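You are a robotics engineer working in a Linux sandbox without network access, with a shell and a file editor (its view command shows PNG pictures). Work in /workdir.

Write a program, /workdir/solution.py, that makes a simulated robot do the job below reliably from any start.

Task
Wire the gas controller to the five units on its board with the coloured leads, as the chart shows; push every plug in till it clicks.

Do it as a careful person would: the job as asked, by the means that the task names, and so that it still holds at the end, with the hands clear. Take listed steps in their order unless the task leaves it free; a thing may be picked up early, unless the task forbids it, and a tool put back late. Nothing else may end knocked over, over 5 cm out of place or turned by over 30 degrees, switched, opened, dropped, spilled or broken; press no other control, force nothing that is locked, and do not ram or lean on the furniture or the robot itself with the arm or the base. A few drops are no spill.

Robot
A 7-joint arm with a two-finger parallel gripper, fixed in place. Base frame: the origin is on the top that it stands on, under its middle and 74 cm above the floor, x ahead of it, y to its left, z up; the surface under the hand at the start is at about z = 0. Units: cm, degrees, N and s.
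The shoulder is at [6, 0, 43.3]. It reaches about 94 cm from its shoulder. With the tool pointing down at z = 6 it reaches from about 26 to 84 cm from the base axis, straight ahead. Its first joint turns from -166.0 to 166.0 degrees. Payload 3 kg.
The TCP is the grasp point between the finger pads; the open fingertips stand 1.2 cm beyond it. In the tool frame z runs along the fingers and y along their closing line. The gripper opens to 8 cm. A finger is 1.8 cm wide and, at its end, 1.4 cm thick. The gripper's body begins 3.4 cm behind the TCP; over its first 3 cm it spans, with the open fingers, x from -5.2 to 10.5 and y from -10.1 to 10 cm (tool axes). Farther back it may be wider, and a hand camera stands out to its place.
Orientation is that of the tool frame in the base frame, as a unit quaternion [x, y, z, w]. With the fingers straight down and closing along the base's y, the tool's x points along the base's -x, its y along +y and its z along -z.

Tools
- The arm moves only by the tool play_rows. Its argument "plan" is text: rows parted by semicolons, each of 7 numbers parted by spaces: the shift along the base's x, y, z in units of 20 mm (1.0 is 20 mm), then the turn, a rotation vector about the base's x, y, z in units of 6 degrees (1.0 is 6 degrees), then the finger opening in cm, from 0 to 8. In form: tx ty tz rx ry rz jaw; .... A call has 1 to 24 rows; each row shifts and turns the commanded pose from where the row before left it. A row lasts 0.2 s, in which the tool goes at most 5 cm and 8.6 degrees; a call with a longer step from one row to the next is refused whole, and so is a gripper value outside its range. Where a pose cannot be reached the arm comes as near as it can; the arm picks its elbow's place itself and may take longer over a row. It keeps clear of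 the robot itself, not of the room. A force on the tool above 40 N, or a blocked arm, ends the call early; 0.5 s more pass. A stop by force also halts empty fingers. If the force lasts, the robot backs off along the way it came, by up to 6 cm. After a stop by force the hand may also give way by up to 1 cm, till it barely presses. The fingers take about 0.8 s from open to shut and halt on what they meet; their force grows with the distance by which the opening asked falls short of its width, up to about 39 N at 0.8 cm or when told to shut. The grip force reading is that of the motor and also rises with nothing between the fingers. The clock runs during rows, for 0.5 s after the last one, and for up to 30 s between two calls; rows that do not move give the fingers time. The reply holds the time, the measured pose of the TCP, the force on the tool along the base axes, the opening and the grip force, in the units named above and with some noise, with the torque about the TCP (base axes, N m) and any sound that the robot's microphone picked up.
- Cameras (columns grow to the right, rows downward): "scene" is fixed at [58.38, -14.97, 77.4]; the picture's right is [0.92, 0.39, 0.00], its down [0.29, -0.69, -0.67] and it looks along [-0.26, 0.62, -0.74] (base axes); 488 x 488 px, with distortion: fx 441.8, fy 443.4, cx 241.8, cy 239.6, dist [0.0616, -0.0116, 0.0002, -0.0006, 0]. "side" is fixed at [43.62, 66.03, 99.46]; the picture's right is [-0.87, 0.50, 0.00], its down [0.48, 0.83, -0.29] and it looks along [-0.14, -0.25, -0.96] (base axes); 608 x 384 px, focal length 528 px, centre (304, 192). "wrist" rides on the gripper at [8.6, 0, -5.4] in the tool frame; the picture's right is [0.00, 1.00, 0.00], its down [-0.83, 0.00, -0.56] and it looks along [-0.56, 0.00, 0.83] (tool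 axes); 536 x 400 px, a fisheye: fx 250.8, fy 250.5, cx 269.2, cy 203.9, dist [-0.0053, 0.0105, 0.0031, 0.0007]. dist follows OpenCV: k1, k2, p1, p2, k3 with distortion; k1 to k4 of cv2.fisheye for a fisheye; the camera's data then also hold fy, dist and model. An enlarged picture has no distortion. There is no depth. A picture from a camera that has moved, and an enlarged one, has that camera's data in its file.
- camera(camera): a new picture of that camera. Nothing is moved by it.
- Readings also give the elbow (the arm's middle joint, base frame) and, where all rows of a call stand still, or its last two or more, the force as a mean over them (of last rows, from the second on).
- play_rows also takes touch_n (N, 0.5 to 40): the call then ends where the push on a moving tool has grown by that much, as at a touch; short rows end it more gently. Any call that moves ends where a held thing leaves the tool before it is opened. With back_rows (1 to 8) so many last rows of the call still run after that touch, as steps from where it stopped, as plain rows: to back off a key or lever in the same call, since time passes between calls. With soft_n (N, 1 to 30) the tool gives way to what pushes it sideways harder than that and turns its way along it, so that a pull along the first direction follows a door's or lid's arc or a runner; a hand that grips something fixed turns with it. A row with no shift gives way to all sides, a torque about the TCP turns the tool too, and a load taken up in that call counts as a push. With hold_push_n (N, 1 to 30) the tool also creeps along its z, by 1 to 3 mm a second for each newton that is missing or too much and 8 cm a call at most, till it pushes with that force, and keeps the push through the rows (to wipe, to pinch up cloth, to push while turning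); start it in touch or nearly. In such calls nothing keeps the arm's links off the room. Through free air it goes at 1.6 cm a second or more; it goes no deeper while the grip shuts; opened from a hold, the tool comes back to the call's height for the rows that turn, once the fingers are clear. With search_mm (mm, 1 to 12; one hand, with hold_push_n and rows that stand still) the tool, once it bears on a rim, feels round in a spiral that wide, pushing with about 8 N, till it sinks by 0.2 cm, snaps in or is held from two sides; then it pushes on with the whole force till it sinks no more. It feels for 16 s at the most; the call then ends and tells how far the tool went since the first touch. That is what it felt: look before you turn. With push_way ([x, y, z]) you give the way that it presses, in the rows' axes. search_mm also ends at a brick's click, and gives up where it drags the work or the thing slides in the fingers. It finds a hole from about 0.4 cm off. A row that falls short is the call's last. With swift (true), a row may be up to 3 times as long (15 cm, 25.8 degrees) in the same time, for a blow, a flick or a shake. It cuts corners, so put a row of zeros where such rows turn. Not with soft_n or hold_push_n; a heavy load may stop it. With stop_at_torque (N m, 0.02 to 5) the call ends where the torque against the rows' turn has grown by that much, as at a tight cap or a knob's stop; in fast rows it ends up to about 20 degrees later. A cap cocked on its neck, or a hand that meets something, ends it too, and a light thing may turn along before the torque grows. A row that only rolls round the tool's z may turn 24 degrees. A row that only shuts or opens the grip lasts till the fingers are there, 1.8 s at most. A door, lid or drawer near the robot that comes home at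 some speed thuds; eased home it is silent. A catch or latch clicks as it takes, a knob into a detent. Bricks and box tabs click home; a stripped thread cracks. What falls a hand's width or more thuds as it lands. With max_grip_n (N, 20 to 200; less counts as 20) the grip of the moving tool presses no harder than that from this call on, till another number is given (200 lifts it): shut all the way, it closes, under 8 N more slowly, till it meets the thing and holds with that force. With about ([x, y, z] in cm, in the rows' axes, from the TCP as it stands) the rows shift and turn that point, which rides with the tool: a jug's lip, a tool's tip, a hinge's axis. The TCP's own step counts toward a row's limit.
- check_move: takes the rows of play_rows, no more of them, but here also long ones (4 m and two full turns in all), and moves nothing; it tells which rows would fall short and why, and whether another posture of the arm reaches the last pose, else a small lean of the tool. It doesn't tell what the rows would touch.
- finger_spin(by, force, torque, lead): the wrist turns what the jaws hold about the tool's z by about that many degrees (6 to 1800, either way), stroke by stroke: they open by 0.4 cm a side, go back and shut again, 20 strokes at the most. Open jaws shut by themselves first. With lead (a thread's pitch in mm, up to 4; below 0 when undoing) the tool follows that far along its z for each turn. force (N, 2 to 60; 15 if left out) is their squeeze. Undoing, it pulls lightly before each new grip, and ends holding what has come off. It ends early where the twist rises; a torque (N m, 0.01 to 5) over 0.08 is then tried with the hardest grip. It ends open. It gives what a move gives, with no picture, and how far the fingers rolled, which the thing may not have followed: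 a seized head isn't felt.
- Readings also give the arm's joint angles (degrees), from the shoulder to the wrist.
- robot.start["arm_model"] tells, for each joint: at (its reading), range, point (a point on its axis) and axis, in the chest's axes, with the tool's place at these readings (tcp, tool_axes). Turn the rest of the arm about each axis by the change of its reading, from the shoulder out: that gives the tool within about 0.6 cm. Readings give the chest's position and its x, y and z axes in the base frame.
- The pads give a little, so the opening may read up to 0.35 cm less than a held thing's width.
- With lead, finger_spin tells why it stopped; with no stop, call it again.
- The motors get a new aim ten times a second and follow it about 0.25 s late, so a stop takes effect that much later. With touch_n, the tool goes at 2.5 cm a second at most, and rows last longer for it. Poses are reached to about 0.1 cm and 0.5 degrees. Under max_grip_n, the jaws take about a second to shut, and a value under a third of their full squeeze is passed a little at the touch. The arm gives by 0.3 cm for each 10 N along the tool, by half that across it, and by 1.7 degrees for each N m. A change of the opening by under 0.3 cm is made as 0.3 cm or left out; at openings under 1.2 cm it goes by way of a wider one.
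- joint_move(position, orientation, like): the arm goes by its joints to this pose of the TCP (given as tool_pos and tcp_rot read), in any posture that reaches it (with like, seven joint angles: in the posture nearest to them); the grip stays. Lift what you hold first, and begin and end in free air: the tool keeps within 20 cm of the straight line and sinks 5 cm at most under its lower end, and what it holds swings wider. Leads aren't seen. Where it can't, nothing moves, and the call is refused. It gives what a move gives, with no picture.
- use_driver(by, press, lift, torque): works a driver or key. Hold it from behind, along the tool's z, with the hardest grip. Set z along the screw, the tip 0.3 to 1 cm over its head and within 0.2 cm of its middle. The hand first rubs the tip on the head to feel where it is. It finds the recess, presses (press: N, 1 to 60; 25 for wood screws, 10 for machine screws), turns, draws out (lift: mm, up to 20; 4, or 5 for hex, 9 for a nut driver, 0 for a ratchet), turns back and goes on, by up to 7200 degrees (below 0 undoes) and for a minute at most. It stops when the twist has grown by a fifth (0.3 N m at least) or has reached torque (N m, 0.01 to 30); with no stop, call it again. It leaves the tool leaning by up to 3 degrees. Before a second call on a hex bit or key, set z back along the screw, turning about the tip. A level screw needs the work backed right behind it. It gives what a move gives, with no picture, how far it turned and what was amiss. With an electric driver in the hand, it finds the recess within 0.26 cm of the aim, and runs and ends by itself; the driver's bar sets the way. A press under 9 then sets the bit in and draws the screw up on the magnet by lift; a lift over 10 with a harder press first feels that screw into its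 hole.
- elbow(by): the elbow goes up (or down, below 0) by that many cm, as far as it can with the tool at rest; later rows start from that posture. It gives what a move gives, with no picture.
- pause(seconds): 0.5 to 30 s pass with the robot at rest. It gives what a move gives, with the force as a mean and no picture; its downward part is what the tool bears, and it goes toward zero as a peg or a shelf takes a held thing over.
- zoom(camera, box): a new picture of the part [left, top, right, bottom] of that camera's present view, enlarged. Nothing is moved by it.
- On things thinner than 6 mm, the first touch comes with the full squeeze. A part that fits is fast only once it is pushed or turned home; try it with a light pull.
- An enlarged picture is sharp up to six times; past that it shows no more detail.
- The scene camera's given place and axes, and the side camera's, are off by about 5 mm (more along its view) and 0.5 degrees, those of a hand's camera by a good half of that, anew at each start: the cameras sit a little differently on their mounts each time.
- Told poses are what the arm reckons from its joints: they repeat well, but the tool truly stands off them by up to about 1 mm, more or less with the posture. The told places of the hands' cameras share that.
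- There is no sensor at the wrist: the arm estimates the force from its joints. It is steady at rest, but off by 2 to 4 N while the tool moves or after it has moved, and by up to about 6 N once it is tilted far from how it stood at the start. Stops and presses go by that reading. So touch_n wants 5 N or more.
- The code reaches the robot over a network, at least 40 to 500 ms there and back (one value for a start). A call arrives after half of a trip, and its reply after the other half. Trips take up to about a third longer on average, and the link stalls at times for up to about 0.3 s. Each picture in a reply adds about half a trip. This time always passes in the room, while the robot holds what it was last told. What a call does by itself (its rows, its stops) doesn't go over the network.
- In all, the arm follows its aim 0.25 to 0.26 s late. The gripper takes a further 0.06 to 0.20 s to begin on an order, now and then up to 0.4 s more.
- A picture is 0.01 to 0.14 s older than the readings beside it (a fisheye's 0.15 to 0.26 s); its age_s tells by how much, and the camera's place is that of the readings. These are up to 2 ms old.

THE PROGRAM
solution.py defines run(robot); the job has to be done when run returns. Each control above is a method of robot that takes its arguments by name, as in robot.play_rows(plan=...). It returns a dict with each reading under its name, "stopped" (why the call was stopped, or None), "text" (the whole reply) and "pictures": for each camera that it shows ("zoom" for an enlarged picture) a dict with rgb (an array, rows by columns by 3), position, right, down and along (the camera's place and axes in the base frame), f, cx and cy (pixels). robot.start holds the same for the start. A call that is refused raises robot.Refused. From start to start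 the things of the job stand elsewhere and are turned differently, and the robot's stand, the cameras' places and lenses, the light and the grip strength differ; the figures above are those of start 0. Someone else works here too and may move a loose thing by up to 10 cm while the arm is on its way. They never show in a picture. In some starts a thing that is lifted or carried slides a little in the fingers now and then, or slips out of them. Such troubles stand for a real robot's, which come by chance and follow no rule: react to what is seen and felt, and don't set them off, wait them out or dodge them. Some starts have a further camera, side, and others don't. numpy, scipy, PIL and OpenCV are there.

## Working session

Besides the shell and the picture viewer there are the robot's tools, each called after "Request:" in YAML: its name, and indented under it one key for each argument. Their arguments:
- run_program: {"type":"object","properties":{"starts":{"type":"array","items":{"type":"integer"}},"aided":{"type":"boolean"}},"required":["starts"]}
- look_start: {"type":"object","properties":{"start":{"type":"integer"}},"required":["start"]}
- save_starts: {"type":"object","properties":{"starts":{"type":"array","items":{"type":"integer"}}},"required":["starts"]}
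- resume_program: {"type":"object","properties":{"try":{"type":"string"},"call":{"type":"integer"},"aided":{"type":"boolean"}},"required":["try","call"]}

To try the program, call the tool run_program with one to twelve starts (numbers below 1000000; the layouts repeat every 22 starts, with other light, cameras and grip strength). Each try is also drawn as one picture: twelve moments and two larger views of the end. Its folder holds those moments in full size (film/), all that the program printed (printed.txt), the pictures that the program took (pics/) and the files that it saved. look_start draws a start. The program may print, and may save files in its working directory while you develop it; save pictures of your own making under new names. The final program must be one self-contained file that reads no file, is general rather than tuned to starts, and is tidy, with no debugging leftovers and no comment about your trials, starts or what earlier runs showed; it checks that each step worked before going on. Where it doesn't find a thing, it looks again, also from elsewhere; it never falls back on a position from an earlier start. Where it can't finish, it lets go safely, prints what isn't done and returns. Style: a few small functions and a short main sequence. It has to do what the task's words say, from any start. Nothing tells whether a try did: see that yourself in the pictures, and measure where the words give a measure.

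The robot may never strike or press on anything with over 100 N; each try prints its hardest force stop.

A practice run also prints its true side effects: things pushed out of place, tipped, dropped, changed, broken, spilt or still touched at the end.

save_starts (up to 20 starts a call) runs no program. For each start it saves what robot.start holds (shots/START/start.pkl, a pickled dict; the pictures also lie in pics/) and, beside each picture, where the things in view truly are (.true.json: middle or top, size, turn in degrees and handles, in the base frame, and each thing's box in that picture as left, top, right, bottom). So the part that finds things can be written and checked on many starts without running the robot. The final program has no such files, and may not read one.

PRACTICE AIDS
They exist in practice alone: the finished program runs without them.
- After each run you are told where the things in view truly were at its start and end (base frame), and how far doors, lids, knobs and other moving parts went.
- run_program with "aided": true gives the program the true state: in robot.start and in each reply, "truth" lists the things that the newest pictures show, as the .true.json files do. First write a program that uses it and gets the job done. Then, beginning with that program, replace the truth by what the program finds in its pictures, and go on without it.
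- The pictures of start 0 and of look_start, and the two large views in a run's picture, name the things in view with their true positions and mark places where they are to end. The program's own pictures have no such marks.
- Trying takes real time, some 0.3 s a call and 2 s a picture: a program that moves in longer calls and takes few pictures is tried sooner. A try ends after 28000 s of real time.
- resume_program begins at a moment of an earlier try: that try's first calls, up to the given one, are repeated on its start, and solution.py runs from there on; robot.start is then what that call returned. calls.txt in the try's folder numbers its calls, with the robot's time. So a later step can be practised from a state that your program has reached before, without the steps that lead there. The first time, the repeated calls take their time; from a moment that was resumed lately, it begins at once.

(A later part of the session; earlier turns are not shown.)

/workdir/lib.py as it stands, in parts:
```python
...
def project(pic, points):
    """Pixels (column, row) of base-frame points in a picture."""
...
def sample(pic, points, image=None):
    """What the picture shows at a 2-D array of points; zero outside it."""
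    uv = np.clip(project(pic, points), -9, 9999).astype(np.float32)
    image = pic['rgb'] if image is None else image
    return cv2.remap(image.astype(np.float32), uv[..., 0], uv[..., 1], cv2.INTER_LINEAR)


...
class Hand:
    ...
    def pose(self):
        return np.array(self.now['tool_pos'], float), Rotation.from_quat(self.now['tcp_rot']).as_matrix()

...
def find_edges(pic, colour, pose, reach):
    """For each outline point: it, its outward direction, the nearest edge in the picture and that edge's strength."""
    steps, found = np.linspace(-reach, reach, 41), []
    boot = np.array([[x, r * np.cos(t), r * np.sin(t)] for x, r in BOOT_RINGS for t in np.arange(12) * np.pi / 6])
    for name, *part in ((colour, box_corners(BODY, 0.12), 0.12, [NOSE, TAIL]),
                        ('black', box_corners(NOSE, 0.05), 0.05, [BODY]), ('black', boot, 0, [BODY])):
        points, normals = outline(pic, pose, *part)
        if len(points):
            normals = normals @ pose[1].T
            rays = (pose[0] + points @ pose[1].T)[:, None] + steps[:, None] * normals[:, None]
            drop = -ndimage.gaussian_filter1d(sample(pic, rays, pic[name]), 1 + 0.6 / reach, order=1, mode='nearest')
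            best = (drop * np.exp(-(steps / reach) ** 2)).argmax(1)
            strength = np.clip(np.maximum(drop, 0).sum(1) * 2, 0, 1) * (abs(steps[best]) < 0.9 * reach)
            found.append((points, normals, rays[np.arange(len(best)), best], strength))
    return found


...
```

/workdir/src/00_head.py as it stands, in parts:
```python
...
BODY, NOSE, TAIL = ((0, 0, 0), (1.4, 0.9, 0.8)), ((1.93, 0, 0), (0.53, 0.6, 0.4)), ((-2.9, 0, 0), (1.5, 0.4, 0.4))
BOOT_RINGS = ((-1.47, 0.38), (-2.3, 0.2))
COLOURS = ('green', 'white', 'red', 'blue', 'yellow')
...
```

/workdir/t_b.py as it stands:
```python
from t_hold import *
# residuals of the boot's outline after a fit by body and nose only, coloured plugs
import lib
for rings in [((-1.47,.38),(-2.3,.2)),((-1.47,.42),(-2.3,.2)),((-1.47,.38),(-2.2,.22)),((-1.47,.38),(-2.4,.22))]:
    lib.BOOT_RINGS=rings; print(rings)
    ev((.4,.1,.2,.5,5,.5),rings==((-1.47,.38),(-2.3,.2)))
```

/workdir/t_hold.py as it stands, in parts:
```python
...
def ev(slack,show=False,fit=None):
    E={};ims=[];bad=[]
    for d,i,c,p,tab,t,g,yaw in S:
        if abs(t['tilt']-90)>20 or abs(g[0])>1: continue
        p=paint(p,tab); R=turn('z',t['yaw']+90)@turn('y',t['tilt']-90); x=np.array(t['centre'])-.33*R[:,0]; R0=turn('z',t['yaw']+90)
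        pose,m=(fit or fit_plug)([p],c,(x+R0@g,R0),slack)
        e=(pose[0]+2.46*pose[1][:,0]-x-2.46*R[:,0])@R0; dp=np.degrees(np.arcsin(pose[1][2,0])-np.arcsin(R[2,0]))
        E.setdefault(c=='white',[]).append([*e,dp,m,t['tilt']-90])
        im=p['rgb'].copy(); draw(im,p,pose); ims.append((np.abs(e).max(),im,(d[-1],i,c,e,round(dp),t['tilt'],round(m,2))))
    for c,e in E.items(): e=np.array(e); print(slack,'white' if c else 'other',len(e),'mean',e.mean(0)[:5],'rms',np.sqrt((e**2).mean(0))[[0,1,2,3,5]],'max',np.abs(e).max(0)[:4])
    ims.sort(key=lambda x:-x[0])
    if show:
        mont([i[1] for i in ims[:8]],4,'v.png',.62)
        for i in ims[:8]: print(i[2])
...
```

```bash
cd /workdir && cat > t_dim.py <<'E'
from lib import *
def draw(im,pic,pose,c=(255,0,255),colour='white'):
    for pts,*_ in find_edges(pic,colour,pose,.2):
        for uv in project(pic,pose[0]+pts@pose[1].T): cv2.circle(im,tuple(np.round(uv).astype(int).tolist()),1,c,-1)
E
python t_b.py
```

```text
((-1.47, 0.38), (-2.3, 0.2))
(0.4, 0.1, 0.2, 0.5, 5, 0.5) white 24 mean [ 0.11 -0.03 -0.03  0.24  0.74] rms [0.18 0.07 0.39 9.22 4.94] max [ 0.4   0.17  0.72 19.8 ]
(0.4, 0.1, 0.2, 0.5, 5, 0.5) other 74 mean [ 0.01 -0.04 -0.11 -1.33  0.87] rms [0.12 0.07 0.24 4.47 2.03] max [ 0.46  0.17  0.59 15.19]
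('2', 652, 'white', array([ 0.18, -0.08,  0.72]), 20, 101, np.float64(0.79))
('2', 690, 'white', array([ 0.2 , -0.14,  0.71]), 18, 100, np.float64(0.74))
('2', 672, 'white', array([ 0.23, -0.13,  0.65]), 18, 100, np.float64(0.78))
('1', 657, 'white', array([ 0.31, -0.09, -0.63]), -14, 83, np.float64(0.7))
('1', 315, 'white', array([ 0.4 , -0.06, -0.6 ]), -11, 85, np.float64(0.65))
('8', 276, 'red', array([ 0.03, -0.13, -0.59]), -10, 92, np.float64(0.9))
('0', 994, 'white', array([-0.12, -0.04,  0.56]), 11, 97, np.float64(0.61))
('1', 620, 'white', array([-0.02, -0.06, -0.55]), -16, 83, np.float64(0.77))
((-1.47, 0.42), (-2.3, 0.2))
(0.4, 0.1, 0.2, 0.5, 5, 0.5) white 24 mean [ 0.05 -0.03 -0.    0.63  0.77] rms [0.14 0.07 0.4  9.19 4.94] max [ 0.35  0.17  0.77 20.28]
(0.4, 0.1, 0.2, 0.5, 5, 0.5) other 74 mean [ 0.01 -0.04 -0.09 -0.73  0.89] rms [0.12 0.07 0.24 4.33 2.03] max [ 0.46  0.17  0.57 15.19]
((-1.47, 0.38), (-2.2, 0.22))
(0.4, 0.1, 0.2, 0.5, 5, 0.5) white 24 mean [ 0.12 -0.03 -0.05 -0.31  0.76] rms [0.2  0.07 0.4  9.4  4.94] max [ 0.43  0.17  0.73 19.77]
(0.4, 0.1, 0.2, 0.5, 5, 0.5) other 74 mean [ 0.02 -0.04 -0.11 -1.42  0.88] rms [0.13 0.07 0.24 4.81 2.03] max [ 0.46  0.17  0.59 15.21]
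((-1.47, 0.38), (-2.4, 0.22))
(0.4, 0.1, 0.2, 0.5, 5, 0.5) white 24 mean [ 0.09 -0.03  0.02  1.05  0.76] rms [0.18 0.07 0.39 9.13 4.94] max [ 0.39  0.17  0.75 19.69]
(0.4, 0.1, 0.2, 0.5, 5, 0.5) other 74 mean [ 0.02 -0.04 -0.08 -0.61  0.89] rms [0.11 0.07 0.21 4.18 2.03] max [ 0.46  0.17  0.59 15.21]
```

View /workdir/v.png

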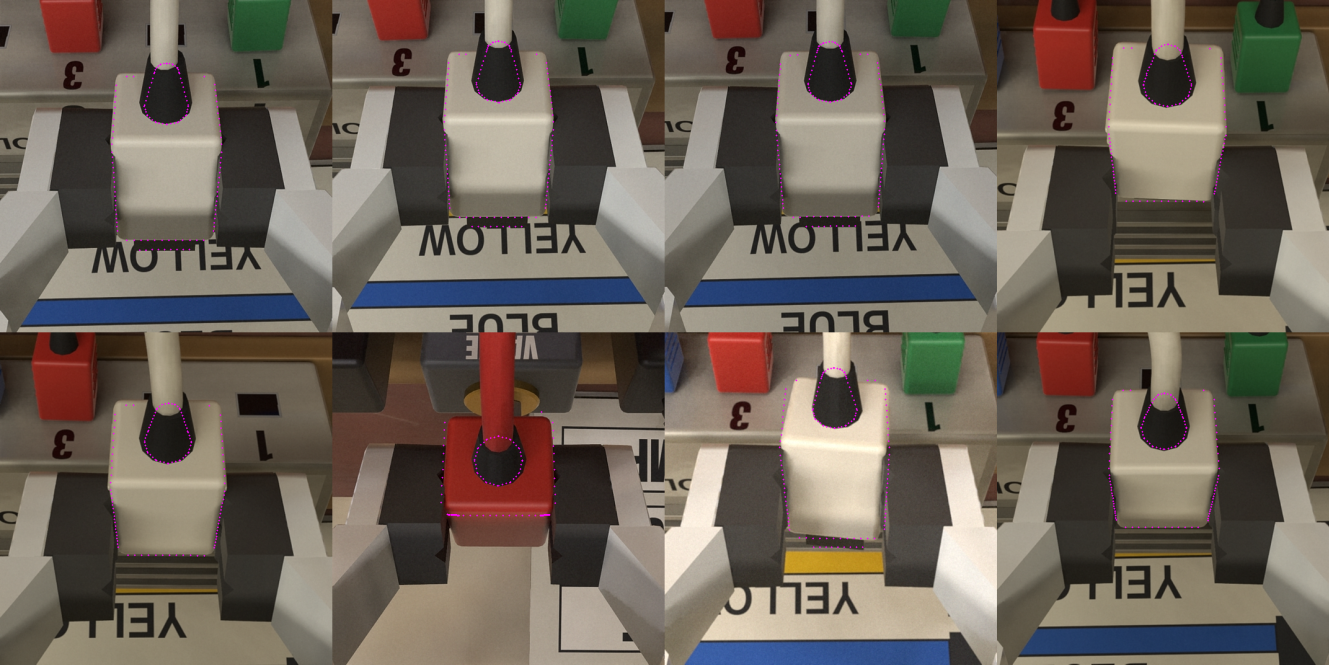

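```bash
cd /workdir && sed -i "s/turn('y',t\['tilt'\]-90)/turn('y',90-t['tilt'])/" t_hold.py && python - <<'E'
s=open('src/40_plugs.py').read()
s=s.replace("('black', boot, 0, [BODY])","('black', boot, 0, [BODY, CORD])").replace("[NOSE, TAIL]","[NOSE, BOOT, CORD]").replace("BOOT_RINGS","BOOT_CONE")
open('src/40_plugs.py','w').write(s)
s=open('src/00_head.py').read()
import re
s=re.sub(r'BODY, NOSE, TAIL = .*\nBOOT_RINGS.*\n','''BODY, NOSE = ((0, 0, 0), (1.4, 0.9, 0.8)), ((1.93, 0, 0), (0.53, 0.6, 0.4))
BOOT, CORD = ((-1.9, 0, 0), (0.5, 0.4, 0.4)), ((-3.4, 0, 0), (1.1, 0.25, 0.25))
BOOT_CONE = ((-1.47, 0.41), (-2.4, 0.24))
''',s)
open('src/00_head.py','w').write(s)
E
sh mk.sh; cat > t_b.py <<'E'
from t_hold import *
import lib
for rings in [((-1.47,.41),(-2.4,.24)),((-1.47,.44),(-2.4,.24)),((-1.47,.41),(-2.4,.28))]:
    lib.BOOT_CONE=rings; print(rings)
    ev((.4,.1,.2,.5,5,.5),rings==((-1.47,.41),(-2.4,.24)))
lib.BOOT_CONE=((-1.47,.41),(-2.4,.24))
ev((.4,.1,.2,.5,2,.5)); ev((.4,.1,.1,.5,3,.5))
E
python t_b.py
```

```text
((-1.47, 0.41), (-2.4, 0.24))
(0.4, 0.1, 0.2, 0.5, 5, 0.5) white 24 mean [ 0.11 -0.03 -0.03 -0.36  0.84] rms [0.2  0.07 0.17 2.66 4.94] max [ 0.53  0.16  0.47 10.06]
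(0.4, 0.1, 0.2, 0.5, 5, 0.5) other 74 mean [ 0.04 -0.04 -0.14 -2.1   0.98] rms [0.12 0.07 0.2  3.08 2.03] max [ 0.47  0.17  0.76 13.42]
('8', 276, 'red', array([ 0.22, -0.13, -0.76]), -13, 92, np.float64(0.99))
('1', 657, 'white', array([ 0.53, -0.09,  0.47]), 10, 83, np.float64(0.79))
('6', 42, 'red', array([-0.05, -0.06, -0.52]), -9, 91, np.float64(0.98))
('1', 146, 'red', array([ 0.02, -0.1 , -0.52]), -7, 90, np.float64(1.0))
('4', 307, 'blue', array([ 0.47, -0.03,  0.2 ]), 6, 89, np.float64(0.68))
('6', 103, 'red', array([-0.05,  0.01, -0.45]), -8, 90, np.float64(0.77))
('4', 235, 'red', array([ 0.04,  0.1 , -0.39]), -6, 89, np.float64(1.0))
('8', 350, 'white', array([0.37, 0.01, 0.23]), 3, 91, np.float64(0.86))
((-1.47, 0.44), (-2.4, 0.24))
(0.4, 0.1, 0.2, 0.5, 5, 0.5) white 24 mean [ 0.12 -0.03 -0.02  0.11  0.84] rms [0.19 0.07 0.17 2.7  4.94] max [ 0.5   0.16  0.49 10.47]
(0.4, 0.1, 0.2, 0.5, 5, 0.5) other 74 mean [ 0.06 -0.04 -0.13 -1.6   0.97] rms [0.13 0.07 0.2  2.68 2.03] max [ 0.47  0.17  0.71 12.24]
((-1.47, 0.41), (-2.4, 0.28))
(0.4, 0.1, 0.2, 0.5, 5, 0.5) white 24 mean [ 0.11 -0.03 -0.03 -0.36  0.84] rms [0.19 0.07 0.17 2.63 4.94] max [0.51 0.16 0.48 9.99]
(0.4, 0.1, 0.2, 0.5, 5, 0.5) other 74 mean [ 0.04 -0.04 -0.14 -2.11  0.98] rms [0.12 0.07 0.2  3.08 2.03] max [ 0.47  0.17  0.76 13.43]
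(0.4, 0.1, 0.2, 0.5, 2, 0.5) white 24 mean [ 0.12 -0.03 -0.12 -1.56  0.83] rms [0.21 0.07 0.25 3.96 4.94] max [0.47 0.16 0.58 9.53]
(0.4, 0.1, 0.2, 0.5, 2, 0.5) other 74 mean [ 0.06 -0.04 -0.11 -1.58  0.96] rms [0.14 0.07 0.14 1.93 2.03] max [0.5  0.17 0.36 6.71]
(0.4, 0.1, 0.1, 0.5, 3, 0.5) white 24 mean [ 0.07 -0.03 -0.02 -0.79  0.84] rms [0.22 0.07 0.17 2.55 4.94] max [0.5  0.15 0.49 9.86]
(0.4, 0.1, 0.1, 0.5, 3, 0.5) other 74 mean [ 0.06 -0.04 -0.12 -1.79  0.97] rms [0.13 0.07 0.16 2.65 2.03] max [ 0.47  0.17  0.66 12.05]
```

View /workdir/v.png

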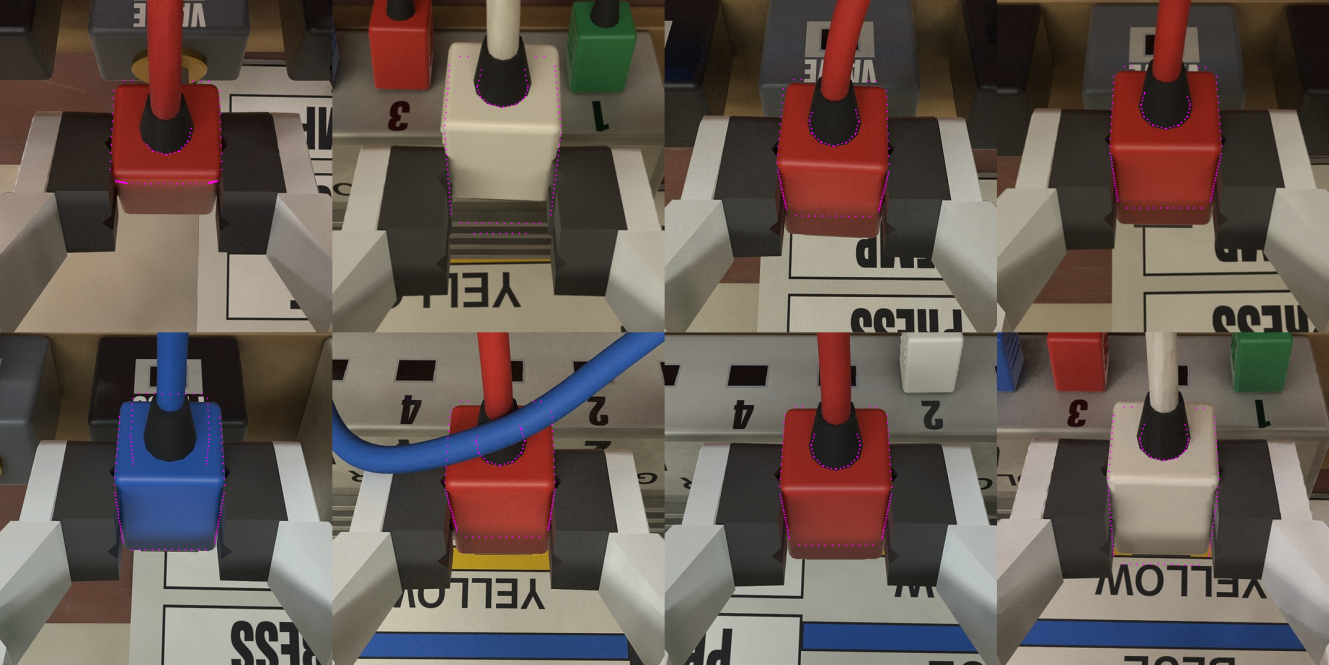

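```bash
cd /workdir && python - <<'E'
s=open('src/40_plugs.py').read()
s=s.replace("""            best = (drop * np.exp(-(steps / reach) ** 2)).argmax(1)
""","""            sharp = np.linalg.norm(ndimage.gaussian_filter1d(np.log(sample(pic, rays) + 12), 1, 1, order=1, mode='nearest'), axis=2)
            inside = np.maximum.accumulate(sample(pic, rays, pic[name]), 1)
            best = ((drop + W[0] * np.minimum(sharp,W[1]) * inside * W[2]**0) * np.exp(-(steps / reach) ** 2)).argmax(1)
""")+"\nW=[0,1,1]\n"
open('t_40.py','w').write(s)
E
cat > t_b.py <<'E'
from t_hold import *
import lib,t_hold
exec(open('t_40.py').read(),lib.__dict__)
t_hold.S=[s for s in S if not (s[0][-1]=='4' and s[1]==307)]
lib.BOOT_CONE=((-1.47,.43),(-2.4,.24))
for w in ([0,1,1],[.5,1,1],[1,1,1],[3,.1,1],[3,.05,1]):
    lib.W=w; print(w); ev((.4,.1,.2,.5,4,.5),w==[1,1,1],lib.fit_plug)
E
python t_b.py
```

```text
[0, 1, 1]
(0.4, 0.1, 0.2, 0.5, 4, 0.5) white 24 mean [ 0.11 -0.03 -0.02 -0.09  0.84] rms [0.18 0.07 0.17 2.65 4.94] max [ 0.49  0.16  0.49 10.25]
(0.4, 0.1, 0.2, 0.5, 4, 0.5) other 73 mean [ 0.05 -0.04 -0.14 -1.83  0.98] rms [0.12 0.07 0.19 2.66 2.04] max [ 0.3   0.17  0.7  12.16]
[0.5, 1, 1]
(0.4, 0.1, 0.2, 0.5, 4, 0.5) white 24 mean [ 0.1  -0.03  0.07  0.56  0.83] rms [0.17 0.07 0.27 3.91 4.94] max [ 0.51  0.17  0.86 11.3 ]
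(0.4, 0.1, 0.2, 0.5, 4, 0.5) other 73 mean [ 0.07 -0.04 -0.04 -0.76  0.97] rms [0.12 0.07 0.11 1.55 2.04] max [0.35 0.17 0.51 7.3 ]
[1, 1, 1]
(0.4, 0.1, 0.2, 0.5, 4, 0.5) white 24 mean [ 0.09 -0.03  0.09  0.9   0.82] rms [0.18 0.07 0.3  4.31 4.94] max [ 0.59  0.16  0.87 12.36]
(0.4, 0.1, 0.2, 0.5, 4, 0.5) other 73 mean [ 0.07 -0.04 -0.03 -0.74  0.96] rms [0.11 0.07 0.11 1.44 2.04] max [0.34 0.18 0.51 7.31]
('1', 620, 'white', array([ 0.06, -0.05,  0.87]), 11, 83, np.float64(0.72))
('1', 552, 'white', array([ 0.04, -0.06,  0.73]), 9, 86, np.float64(0.76))
('1', 657, 'white', array([ 0.59, -0.09,  0.57]), 12, 83, np.float64(0.69))
('6', 103, 'red', array([0.24, 0.01, 0.51]), 7, 90, np.float64(0.53))
('0', 1081, 'white', array([0.11, 0.03, 0.39]), 5, 92, np.float64(0.72))
('8', 276, 'red', array([ 0.34, -0.12, -0.07]), -3, 92, np.float64(0.68))
('8', 43, 'blue', array([ 0.29, -0.02,  0.07]), -1, 91, np.float64(0.73))
('0', 994, 'white', array([-0.29, -0.  ,  0.13]), -3, 97, np.float64(0.72))
[3, 0.1, 1]
(0.4, 0.1, 0.2, 0.5, 4, 0.5) white 24 mean [ 0.12 -0.03 -0.02 -0.17  0.85] rms [0.18 0.07 0.26 3.79 4.94] max [ 0.49  0.15  0.72 11.19]
(0.4, 0.1, 0.2, 0.5, 4, 0.5) other 73 mean [ 0.06 -0.04 -0.09 -1.15  0.98] rms [0.13 0.07 0.12 1.24 2.04] max [0.35 0.17 0.26 2.2 ]
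[3, 0.05, 1]
(0.4, 0.1, 0.2, 0.5, 4, 0.5) white 24 mean [ 0.12 -0.03 -0.07 -0.6   0.86] rms [0.19 0.07 0.23 3.57 4.94] max [ 0.48  0.16  0.73 11.07]
(0.4, 0.1, 0.2, 0.5, 4, 0.5) other 73 mean [ 0.06 -0.04 -0.12 -1.58  0.98] rms [0.12 0.07 0.17 2.34 2.04] max [ 0.31  0.17  0.76 13.06]
```

```bash
cd /workdir && wc -l src/* && cat src/00_head.py src/10_geo.py src/20_hand.py
```

```text
   30 src/00_head.py
   40 src/10_geo.py
  139 src/20_hand.py
   31 src/30_area.py
   70 src/35_board.py
  127 src/40_plugs.py
   41 src/45_chart.py
   62 src/50_room.py
  167 src/55_look.py
  247 src/60_act.py
   63 src/70_main.py
 1017 total
"""Wire the gas controller to its five units as the chart shows.

Lengths are in cm and angles in degrees. A pose is a pair (position, rotation matrix).
"""
import itertools
from collections import Counter, namedtuple

import cv2
import numpy as np
from scipy import ndimage
from scipy.optimize import least_squares, linear_sum_assignment
from scipy.spatial.transform import Rotation

UP = np.array([0.0, 0.0, 1.0])
BOARD_TOP, UNIT_TOP = 1.2, 5.2
CAMERA_AXES = ('right', 'down', 'along')
SOCKET_Z, SOCKET_SIZE, PORT_PITCH = 3.4, np.array([1.29, 0.9]), 3.2
BODY, NOSE = ((0, 0, 0), (1.4, 0.9, 0.8)), ((1.93, 0, 0), (0.53, 0.6, 0.4))
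BOOT, CORD = ((-1.9, 0, 0), (0.5, 0.4, 0.4)), ((-3.4, 0, 0), (1.1, 0.25, 0.25))
BOOT_CONE = ((-1.47, 0.41), (-2.4, 0.24))
COLOURS = ('green', 'white', 'red', 'blue', 'yellow')
ON_TABLE, ANYWHERE = (1, 1, 0.1, 3, 3, 20), (1, 1, 1, 15, 15, 20)
IN_FINGERS, IN_SOCKET = (0.4, 0.1, 0.25, 0.5, 1.5, 0.5), (0.5, 0.1, 0.03, 0.5, 1, 1)
FITTING_TOPS = (5.6, 6.1, 7.0, 6.4, 7.6)
SOCKET_VIEWS = ((6, 0, 11, 0, 10), (6, -22, 11, 0, 10), (7, -12, 13, -40, 0), (7, 12, 13, 35, 0), (6, 23, 11, 0, 10), (0, 0, 16, 0, -10))
HOME_DEPTH, PAD_MIDDLE, TRAVEL_Z, LEAD_LENGTH = 1.45, 0.5, 12.0, 45.0
FLAT_GAP, SIDE_GAP, SNAG_N = 1.72, 1.52, 12

Plug = namedtuple('Plug', 'colour place axes')
Grasp = namedtuple('Grasp', 'position angles jaw')


# ---------------------------------------------------------------- geometry

def turn(axis, degrees):
    return Rotation.from_euler(axis, degrees, degrees=True).as_matrix()


def heading(v):
    return np.degrees(np.arctan2(v[1], v[0]))


def wrap(degrees):
    return (degrees + 180.0) % 360.0 - 180.0


def grid(*axes):
    return np.stack(np.meshgrid(*axes, indexing='ij'), -1).astype(float)


def project(pic, points):
    """Pixels (column, row) of base-frame points in a picture."""
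    c = (np.asarray(points, float) - pic['position']) @ np.array([pic['right'], pic['down'], pic['along']]).T
    if pic.get('model') == 'fisheye':
        r = np.hypot(c[..., 0], c[..., 1]) + 1e-9
        t = np.arctan2(r, c[..., 2])
        scale = t * np.polyval([*pic['dist'][::-1], 1], t * t) / r
    else:
        scale = 1 / np.maximum(c[..., 2], 1e-3)
        if pic.get('model'):
            r2 = np.minimum((c[..., 0] ** 2 + c[..., 1] ** 2) * scale ** 2, 1.0)
            scale = scale * (1 + pic['dist'][0] * r2 + pic['dist'][1] * r2 ** 2)
    return c[..., :2] * scale[..., None] * [pic['f'], pic.get('fy', pic['f'])] + [pic['cx'], pic['cy']]


def sample(pic, points, image=None):
    """What the picture shows at a 2-D array of points; zero outside it."""
    uv = np.clip(project(pic, points), -9, 9999).astype(np.float32)
    image = pic['rgb'] if image is None else image
    return cv2.remap(image.astype(np.float32), uv[..., 0], uv[..., 1], cv2.INTER_LINEAR)


# ---------------------------------------------------------------- the hand

def tool_rotation(angles):
    """Fingers down, camera side toward yaw; roll lifts the side left of that, lean lowers the camera side."""
    return Rotation.from_euler('ZXY', angles, degrees=True).as_matrix() * [1, -1, -1]


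def tool_angles(rotation):
    return Rotation.from_matrix(rotation * [1, -1, -1]).as_euler('ZXY', degrees=True)


class Hand:
    """The robot, with its commanded pose, its last readings and its corrected hand camera."""

    def __init__(self, robot):
        self.robot, self.now, self.jaw, self.snaps, self.pops = robot, robot.start, 8.0, 0, 0
        self.lens = robot.start['pictures']['wrist']
        position, rotation = self.pose()
        self.mount = rotation.T @ (self.lens['position'] - position)
        self.mount_axes = np.array([self.lens[k] for k in CAMERA_AXES]) @ rotation
        self.mount_error = np.zeros(6)
        self.shoulder = np.array(robot.start['arm_model']['point'][0])
        self.wrist_middle = np.mean(robot.start['arm_model']['range'][6])
        self.accept_pose()

    def pose(self):
        return np.array(self.now['tool_pos'], float), Rotation.from_quat(self.now['tcp_rot']).as_matrix()

    def force(self):
        return np.array(self.now['ft_force'], float)

    def accept_pose(self):
        self.position, rotation = self.pose()
        self.angles = tool_angles(rotation)

    def bearing(self, position):
        return heading(position - self.shoulder)

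    def wrist_angle(self, position, yaw, near=0.0):
        """How far the last joint stands from the middle of its range at a pose, if the arm isn't twisted."""
        return near + wrap(self.bearing(position) - yaw + 180 - self.wrist_middle - near)

    def rows(self, poses, step, turn_step):
        """Rows that lead through the poses (position, angles), and the angles that they end at."""
        rows, here, now = [], self.position, self.angles
        wrist = self.wrist_angle(here, now[0], self.now['joint angles'][6] - self.wrist_middle)
        for position, angles in poses:
            position, angles = np.array(position, float), np.array(angles, float)
            swing = wrap(angles[0] - now[0])
            wrist += wrap(self.bearing(position) - self.bearing(here)) - swing
            long_way = 360 * np.sign(wrist) * (abs(wrist) > 195 and abs(swing) > 10)
            wrist, angles[0] = wrist - long_way, now[0] + swing + long_way
            n = int(np.ceil(max(1, np.linalg.norm(position - here) / step, np.linalg.norm(angles - now) / turn_step)))
            path = [tool_rotation(a) for a in np.linspace(now, angles, n + 1)]
            rows += [self.row((position - here) / n, Rotation.from_matrix(b @ a.T).as_rotvec(degrees=True))
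                     for a, b in zip(path, path[1:])]
            here, now = position, angles
        return rows, now

    def row(self, shift=(0, 0, 0), twist=(0, 0, 0)):
        return ' '.join('%.4f' % v for v in [*np.divide(shift, 2), *np.divide(twist, 6), self.jaw])

    def still(self, count):
        return [self.row()] * count

    def play(self, rows, **options):
        self.now = self.robot.play_rows(plan='; '.join(rows), **options)
        self.snaps += 'snap' in self.now['text']
        self.pops += 'pop' in self.now['text']
        return not self.now['stopped'] and 'out of reach' not in self.now['text']

    def can_reach(self, *poses):
        return 'fall short' not in self.robot.check_move(plan='; '.join(self.rows(poses, 30, 30)[0]))['text']

    def go(self, position, angles=None, step=4.0, turn_step=7.5, **options):
        """Move in a straight line. False if the arm was stopped or fell short."""
        position = np.array(position, float)
        rows, angles = self.rows([(position, self.angles if angles is None else angles)], step, turn_step)
        rows += self.still(2)
        if not all(self.play(part, **options) for part in np.array_split(rows, -(-len(rows) // 24))):
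            self.accept_pose()
            return False
        self.position, self.angles = position, angles
        return True

    def settle(self, position, angles):
        """Go to a pose in free air, and take out what is left of the error."""
        if not self.go(position, angles):
            return False
        self.accept_pose()
        return self.go(position, angles)

    def rise(self, z=TRAVEL_Z, **options):
        return self.go([*self.position[:2], max(z, self.position[2])], **options)

    def untwist(self, position, angles):
        """Bring the arm back to its plain posture if it has wound itself up; the pose must be in free air."""
        if max(abs(self.now['joint angles'][k]) for k in (2, 4)) > 85:
            note('untwist', np.round(self.now['joint angles']))
            self.rise(position[2])
            like = [self.bearing(position), 0, 0, 125, 0, 45, self.wrist_middle + self.wrist_angle(position, angles[0])]
            orientation = Rotation.from_matrix(tool_rotation(angles)).as_quat()
            self.now = self.robot.joint_move(position=position.tolist(), orientation=orientation.tolist(), like=[*map(float, like)])
            self.accept_pose()
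            note('   ->', np.round(self.now['joint angles']))

    def gap(self):
        return self.now['finger_gap']

    def grip(self, jaw):
        self.jaw = jaw
        self.play(self.still(4))
        return self.gap()

    def camera_at(self, pose, error):
        shifted = Rotation.from_rotvec(error[3:], degrees=True).apply(self.mount_axes) @ pose[1].T
        return dict(zip(CAMERA_AXES, shifted), position=pose[0] + pose[1] @ (self.mount + error[:3]))

    def corrected(self, pic, error=None):
        """The picture with the camera's place put right by the measured error of its mount."""
        error = self.mount_error if error is None else error
        told, rotation = pic['told'], pic['pose'][1]
        twist = Rotation.from_rotvec(rotation @ error[3:], degrees=True)
        axes = {k: twist.apply(told[k]) for k in CAMERA_AXES}
        return {**pic, **axes, 'position': told['position'] + rotation @ error[:3]}

    def look(self, at=None, reach=None):
        """A hand-camera picture: the whole view, or enlarged to so many cm around a point."""
        if at is None:
            pic = self.robot.camera(camera='wrist')['pictures']['wrist']
        else:
            view = {**self.lens, **self.camera_at(self.pose(), self.mount_error)}
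            half = float(np.clip(view['f'] * np.arctan(reach / np.linalg.norm(at - view['position'])), 45, 150))
            middle = np.clip(project(view, at), half, np.array(view['rgb'].shape[1::-1]) - half)
            box = [int(v) for v in (*(middle - half), *(middle + half))]
            pic = self.robot.zoom(camera='wrist', box=box)['pictures']['zoom']
        return self.corrected({**pic, 'told': pic, 'pose': self.pose()})
```

```bash
cd /workdir && cat src/30_area.py src/35_board.py src/40_plugs.py
```

```text
def board_guesses(pics):
    """Likely poses of the board, best first, from its outline and colours in the fixed cameras."""
    span, near = np.arange(-100.0, 101), grid(np.arange(-40, 41), np.arange(-40, 41))
    maps = np.zeros((4, len(span), len(span)), np.float32)
    for pic in pics:
        r, g, b = np.log(cv2.blur(pic['rgb'], (3, 3)) + 8.0).transpose(2, 0, 1)
        red = (r - g > 0.2) & (r - g > 1.3 * (g - b))
        if not red.any():
            continue
        wood = (g - b > 0.35) & (r - g > 0.18) & ~red
        grey, light = (abs(r - g) < 0.2) & (abs(g - b) < 0.3), g - np.median(g[red])
        for k, (mask, z) in enumerate([(red, 0), (wood, BOARD_TOP), (grey & (light > 0.2), UNIT_TOP), (light < -0.2, UNIT_TOP)]):
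            maps[k] += sample(pic, grid(span, span, [z])[:, :, 0], mask)
    guesses = []
    for yaw in range(-180, 180, 4):
        u, v = (near @ turn('z', yaw)[:2, :2]).transpose(2, 0, 1)
        board = (u > -10) & (u < 0) & (abs(v - 2) < 32)
        front = (u > 1) & (u < 20) & (abs(v - 2) < 34)
        box = board & (u > -8) & (abs(v) < 8)
        units = board & (u > -4) & (abs(v) > 12)
        kernels = [front / front.sum() - board / board.sum(), 2 * board / board.sum(), box / box.sum(), units / units.sum()]
        score = sum(cv2.filter2D(m, -1, k, borderType=cv2.BORDER_CONSTANT) for m, k in zip(maps, kernels))
        i, j = np.unravel_index(score.argmax(), score.shape)
        guesses.append((score[i, j], np.array([span[i], span[j], 0.0]), yaw))
    best = []
    for _, origin, yaw in sorted(guesses, key=lambda g: -g[0]):
        if all(np.linalg.norm(origin - o) > 12 or abs(wrap(yaw - y)) > 20 for o, y in best):
            best.append((origin, yaw))
    return best[:3]


class Board:
    """Frame at the foot of the middle port: x out of the sockets, y along them, z up."""

    def __init__(self, origin, yaw):
        self.origin, self.yaw, self.axes = np.array(origin, float), yaw, turn('z', yaw)
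        self.ports, self.units = [], []

    def to_base(self, points):
        return self.origin + np.asarray(points, float) @ self.axes.T

    def from_base(self, points):
        return (points - self.origin) @ self.axes

    def socket(self, y):
        return self.to_base([0, y, SOCKET_Z])


def socket_pixels(pic, board):
    """Pixels and rough board places of the socket-sized dark rectangles with a pale border."""
    cell = 0.03
    middle = board.from_base(pic['position'] + 20 * pic['along'])[1]
    face = board.to_base(grid([0], np.arange(middle - 18, middle + 18, cell), np.arange(-1, 9, cell))[0])
    grey = cv2.GaussianBlur(sample(pic, face).mean(2), (0, 0), 1.5)
    dark = grey < 0.55 * ndimage.maximum_filter(grey, int(1.5 / cell))
    labels, _ = ndimage.label(ndimage.binary_opening(dark, iterations=2))
    found = []
    for k, box in enumerate(ndimage.find_objects(labels), 1):
        blob = ndimage.binary_fill_holes(labels[box] == k)
        spread = np.argwhere(blob).std(0) * cell * 12 ** 0.5
        if np.abs(np.log(spread / SOCKET_SIZE + 1e-6)).max() > 0.25 or blob.sum() * cell ** 2 < 0.97 * spread.prod():
            continue
        point = face[box][blob].mean(0)
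        ray = point - pic['position']
        found.append((project(pic, point), board.from_base(point + ray * (SOCKET_Z - point[2]) / ray[2])))
    return found


def fit_board(hand, pics, board):
    """Fit the row of sockets and the hand camera's mounting error to the pictures. None if they don't show it."""
    seen = [(pic, pixel, place) for pic in pics for pixel, place in socket_pixels(hand.corrected(pic), board)]
    seen = sorted((s for s in seen if abs(s[2][0]) < 4), key=lambda s: s[2][1])
    if len(seen) < 10:
        return None
    places = np.array([s[2] for s in seen])
    which = np.r_[0, np.cumsum(np.diff(places[:, 1]) > 1.6)]
    if which[-1] != 9:
        return None

    def moved(p):
        return Board(board.to_base([p[6], 0, 0]), board.yaw + p[7])

    def misfit(p):
        errors = [(project(hand.corrected(pic, p[:6]), moved(p).socket(p[8 + k])) - pixel) * 20 / pic['f'] / 0.04
                  for (pic, pixel, _), k in zip(seen, which)]
        return np.r_[np.ravel(errors), p[:3] / 0.25, p[3:6] / 0.25]

    fit = least_squares(misfit, np.r_[np.zeros(8), [places[which == k, 1].mean() for k in range(10)]], loss='soft_l1')
    row = fit.x[8:]
    first = np.argmin([row[k + 4] - row[k] for k in range(6)])
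    if abs(row[first + 4] - row[first] - 4 * PORT_PITCH) > 0.4 or np.median(abs(fit.fun)) > 2:
        return None
    hand.mount_error = fit.x[:6]
    ports = row[first:first + 5]
    board = Board(moved(fit.x).to_base([0, ports.mean(), 0]), board.yaw + fit.x[7])
    board.ports = list(PORT_PITCH * np.arange(-2, 3))
    board.units = [y - ports.mean() for y in row if y not in ports]
    board.dbg = fit, np.bincount(which)
    return board


# ---------------------------------------------------------------- the leads

def table_colour(pics):
    logs = np.concatenate([np.log(pic['rgb'][::3, ::3].reshape(-1, 3) + 6.0) for pic in pics])
    r, g, b = logs.T
    return np.median(logs[(r - g > 0.15) & (r - g > 1.3 * (g - b)) & (r - g < 0.8)], 0)


def paint(pic, table):
    """Add maps to the picture: how much each pixel looks like each colour, like any lead and like black (0 to 1)."""
    r, g, b = (np.log(cv2.GaussianBlur(pic['rgb'].astype(np.float32), (0, 0), 0.5 + pic['f'] / 2000) + 6) - table).transpose(2, 0, 1)
    warm, sallow, light = r - g, g - b, (r + g + b) / 3
    tests = {'green': [(-warm - 0.35) / 0.4, (sallow + 0.2) / 0.25],
             'blue': [(-warm - 0.2) / 0.35, (-sallow - 0.2) / 0.3],
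             'red': [(warm - 0.15) / 0.35, (0.6 - sallow) / 0.3],
             'yellow': [(sallow - 0.35) / 0.35, (warm + 0.6) / 0.2],
             'white': [(-warm - 0.06) / 0.18, (light + 0.35) / 0.7, (warm + 0.6) / 0.15, (0.35 - abs(sallow)) / 0.15],
             'black': [(-light - 0.1) / 0.4, (-warm - 0.02) / 0.15, (warm + 0.6) / 0.15, (0.4 - abs(sallow)) / 0.15]}
    maps = {name: np.clip(np.min(t, 0), 0, 1).astype(np.float32) for name, t in tests.items()}
    return {**pic, **maps, 'lead': np.max([maps[colour] for colour in COLOURS], 0)}


def hidden(eye, points, box):
    """Whether a box (middle, half sizes) lies between the eye and each point."""
    with np.errstate(divide='ignore', invalid='ignore'):
        cuts = np.array([(np.add(box[0], sign * np.array(box[1])) - eye) / (points - eye) for sign in (-1, 1)])
    enter, leave = cuts.min(0).max(-1), cuts.max(0).min(-1)
    return (enter < leave) & (enter < 1) & (leave > 0)


def box_corners(box, rounding):
    return box[0] + grid(*[(-h, h) for h in np.array(box[1]) - rounding]).reshape(-1, 3)


def outline(pic, pose, corners, rounding, others):
    """Visible points on the outline of a convex part of the plug, and the outward directions there."""
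    eye = (pic['position'] - pose[0]) @ pose[1]
    pixels = project(pic, pose[0] + corners @ pose[1].T).astype(np.float32)
    ring = corners[cv2.convexHull(pixels, returnPoints=False).ravel()]
    points, normals = [], []
    for a, b in zip(ring, np.roll(ring, 1, 0)):
        out = np.cross(b - a, a - eye)
        out *= np.sign(out @ (a - corners.mean(0))) / np.linalg.norm(out)
        for t in np.linspace(0.04, 0.96, int(3 + 6 * np.linalg.norm(b - a))):
            points.append(a + t * (b - a) + rounding * out)
            normals.append(out)
    points, normals = np.array(points), np.array(normals)
    free = ~np.any([hidden(eye, points, (c, np.add(half, 0.06))) for c, half in others], 0)
    return points[free], normals[free]


def find_edges(pic, colour, pose, reach):
    """For each outline point: it, its outward direction, the nearest edge in the picture and that edge's strength."""
    steps, found = np.linspace(-reach, reach, 41), []
    boot = np.array([[x, r * np.cos(t), r * np.sin(t)] for x, r in BOOT_CONE for t in np.arange(12) * np.pi / 6])
    for name, *part in ((colour, box_corners(BODY, 0.12), 0.12, [NOSE, BOOT, CORD]),
                        ('black', box_corners(NOSE, 0.05), 0.05, [BODY]), ('black', boot, 0, [BODY, CORD])):
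        points, normals = outline(pic, pose, *part)
        if len(points):
            normals = normals @ pose[1].T
            rays = (pose[0] + points @ pose[1].T)[:, None] + steps[:, None] * normals[:, None]
            drop = -ndimage.gaussian_filter1d(sample(pic, rays, pic[name]), 1 + 0.6 / reach, order=1, mode='nearest')
            best = (drop * np.exp(-(steps / reach) ** 2)).argmax(1)
            strength = np.clip(np.maximum(drop, 0).sum(1) * 2, 0, 1) * (abs(steps[best]) < 0.9 * reach)
            found.append((points, normals, rays[np.arange(len(best)), best], strength))
    return found


def fit_plug(pics, colour, pose, slack):
    """The plug's pose from its outline, and the share of the outline that fits.

    slack: the likely shifts along and turns about the plug's own axes (x is toward its nose).
    """
    def moved(p):
        shift, twist = np.split(p * slack, 2)
        return pose[0] + pose[1] @ shift, pose[1] @ Rotation.from_rotvec(twist, degrees=True).as_matrix()

    def gaps(p):
        place, axes = moved(p)
        return ((place + points @ axes.T - edges) * normals).sum(1)

    def misfit(p):
        d, scale = gaps(p) * strength, reach / 4
        return np.r_[np.sign(d) * np.sqrt(np.log1p((d / scale) ** 2)) * scale / 0.08, p]

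    p = np.zeros(6)
    for reach in (0.6, 0.45, 0.3, 0.2, 0.13):
        found = [part for pic in pics for part in find_edges(pic, colour, moved(p), reach)]
        points, normals, edges, strength = (np.concatenate(x) for x in zip(*found))
        p = least_squares(misfit, p, method='lm').x
    fit_plug.dbg = points, normals, gaps(p), strength
    return moved(p), np.mean((strength > 0.5) & (abs(gaps(p)) < 0.08))


def plug_evidence(pic, colour, places, yaws):
    """How well a plug lying at each place with its nose toward each yaw explains the picture."""
    def seen(name, *axes):
        spots = grid(*axes).reshape(-1, 3)
        points = places[:, None, None] + np.array([spots @ turn('z', yaw).T for yaw in yaws])
        return sample(pic, points.reshape(-1, len(spots), 3), pic[name]).reshape(len(places), len(yaws), -1)

    own, any_lead = (seen(name, [-1.1, -0.4, 0.4, 1.1], [-0.7, 0, 0.7], [0.75, 0]).mean(2) for name in (colour, 'lead'))
    body = own + np.minimum(0.7 * (any_lead - own), 0.3)
    beside = seen(colour, [-1, 0, 1], [-1.3, 1.3], [-0.4, 0.6]).mean(2)
    ends = seen('black', [-1.8, 1.7, 2.1], [-0.2, 0.2], [0.3]).mean(2) + seen('black', [2.0], [-0.45, 0.45], [0.3]).mean(2)
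    cord = seen(colour, [-2.6, -3.2], np.arange(-0.6, 0.7, 0.2), [-0.1])
    ahead = seen(colour, [2.6, 3.2], np.arange(-0.6, 0.7, 0.2), [-0.1])
    return body * (2 - beside + 0.5 * ends + 0.5 * (cord.max(2) - ahead.max(2))) / 2.5


def spot_plugs(pic, colour, area):
    """Plugs of a colour on the table within a grid of points: (evidence, plug), best first."""
    cell = np.linalg.norm(area[0, 1] - area[0, 0])
    small, wide = (ndimage.uniform_filter(sample(pic, area, pic[colour]), int(size / cell) | 1) for size in (1.7, 5))
    fill = ndimage.gaussian_filter(small - wide, 0.4 / cell)
    peaks = np.argwhere((fill == ndimage.maximum_filter(fill, int(2.5 / cell))) & (fill > 0.25))
    yaws, found = np.arange(0, 360, 10), []
    for peak in sorted(map(tuple, peaks), key=lambda peak: -fill[peak])[:6]:
        places = area[peak] + grid(*[np.arange(-0.6, 0.7, 0.2)] * 2, [0]).reshape(-1, 3)
        score = plug_evidence(pic, colour, places, yaws)
        i, j = np.unravel_index(score.argmax(), score.shape)
        if score[i, j] > 0.5:
            pose, match = fit_plug([pic], colour, (places[i], turn('z', yaws[j])), ON_TABLE)
            found.append((score[i, j] * match, Plug(colour, *pose)))
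    return sorted(found, key=lambda f: -f[0])
```

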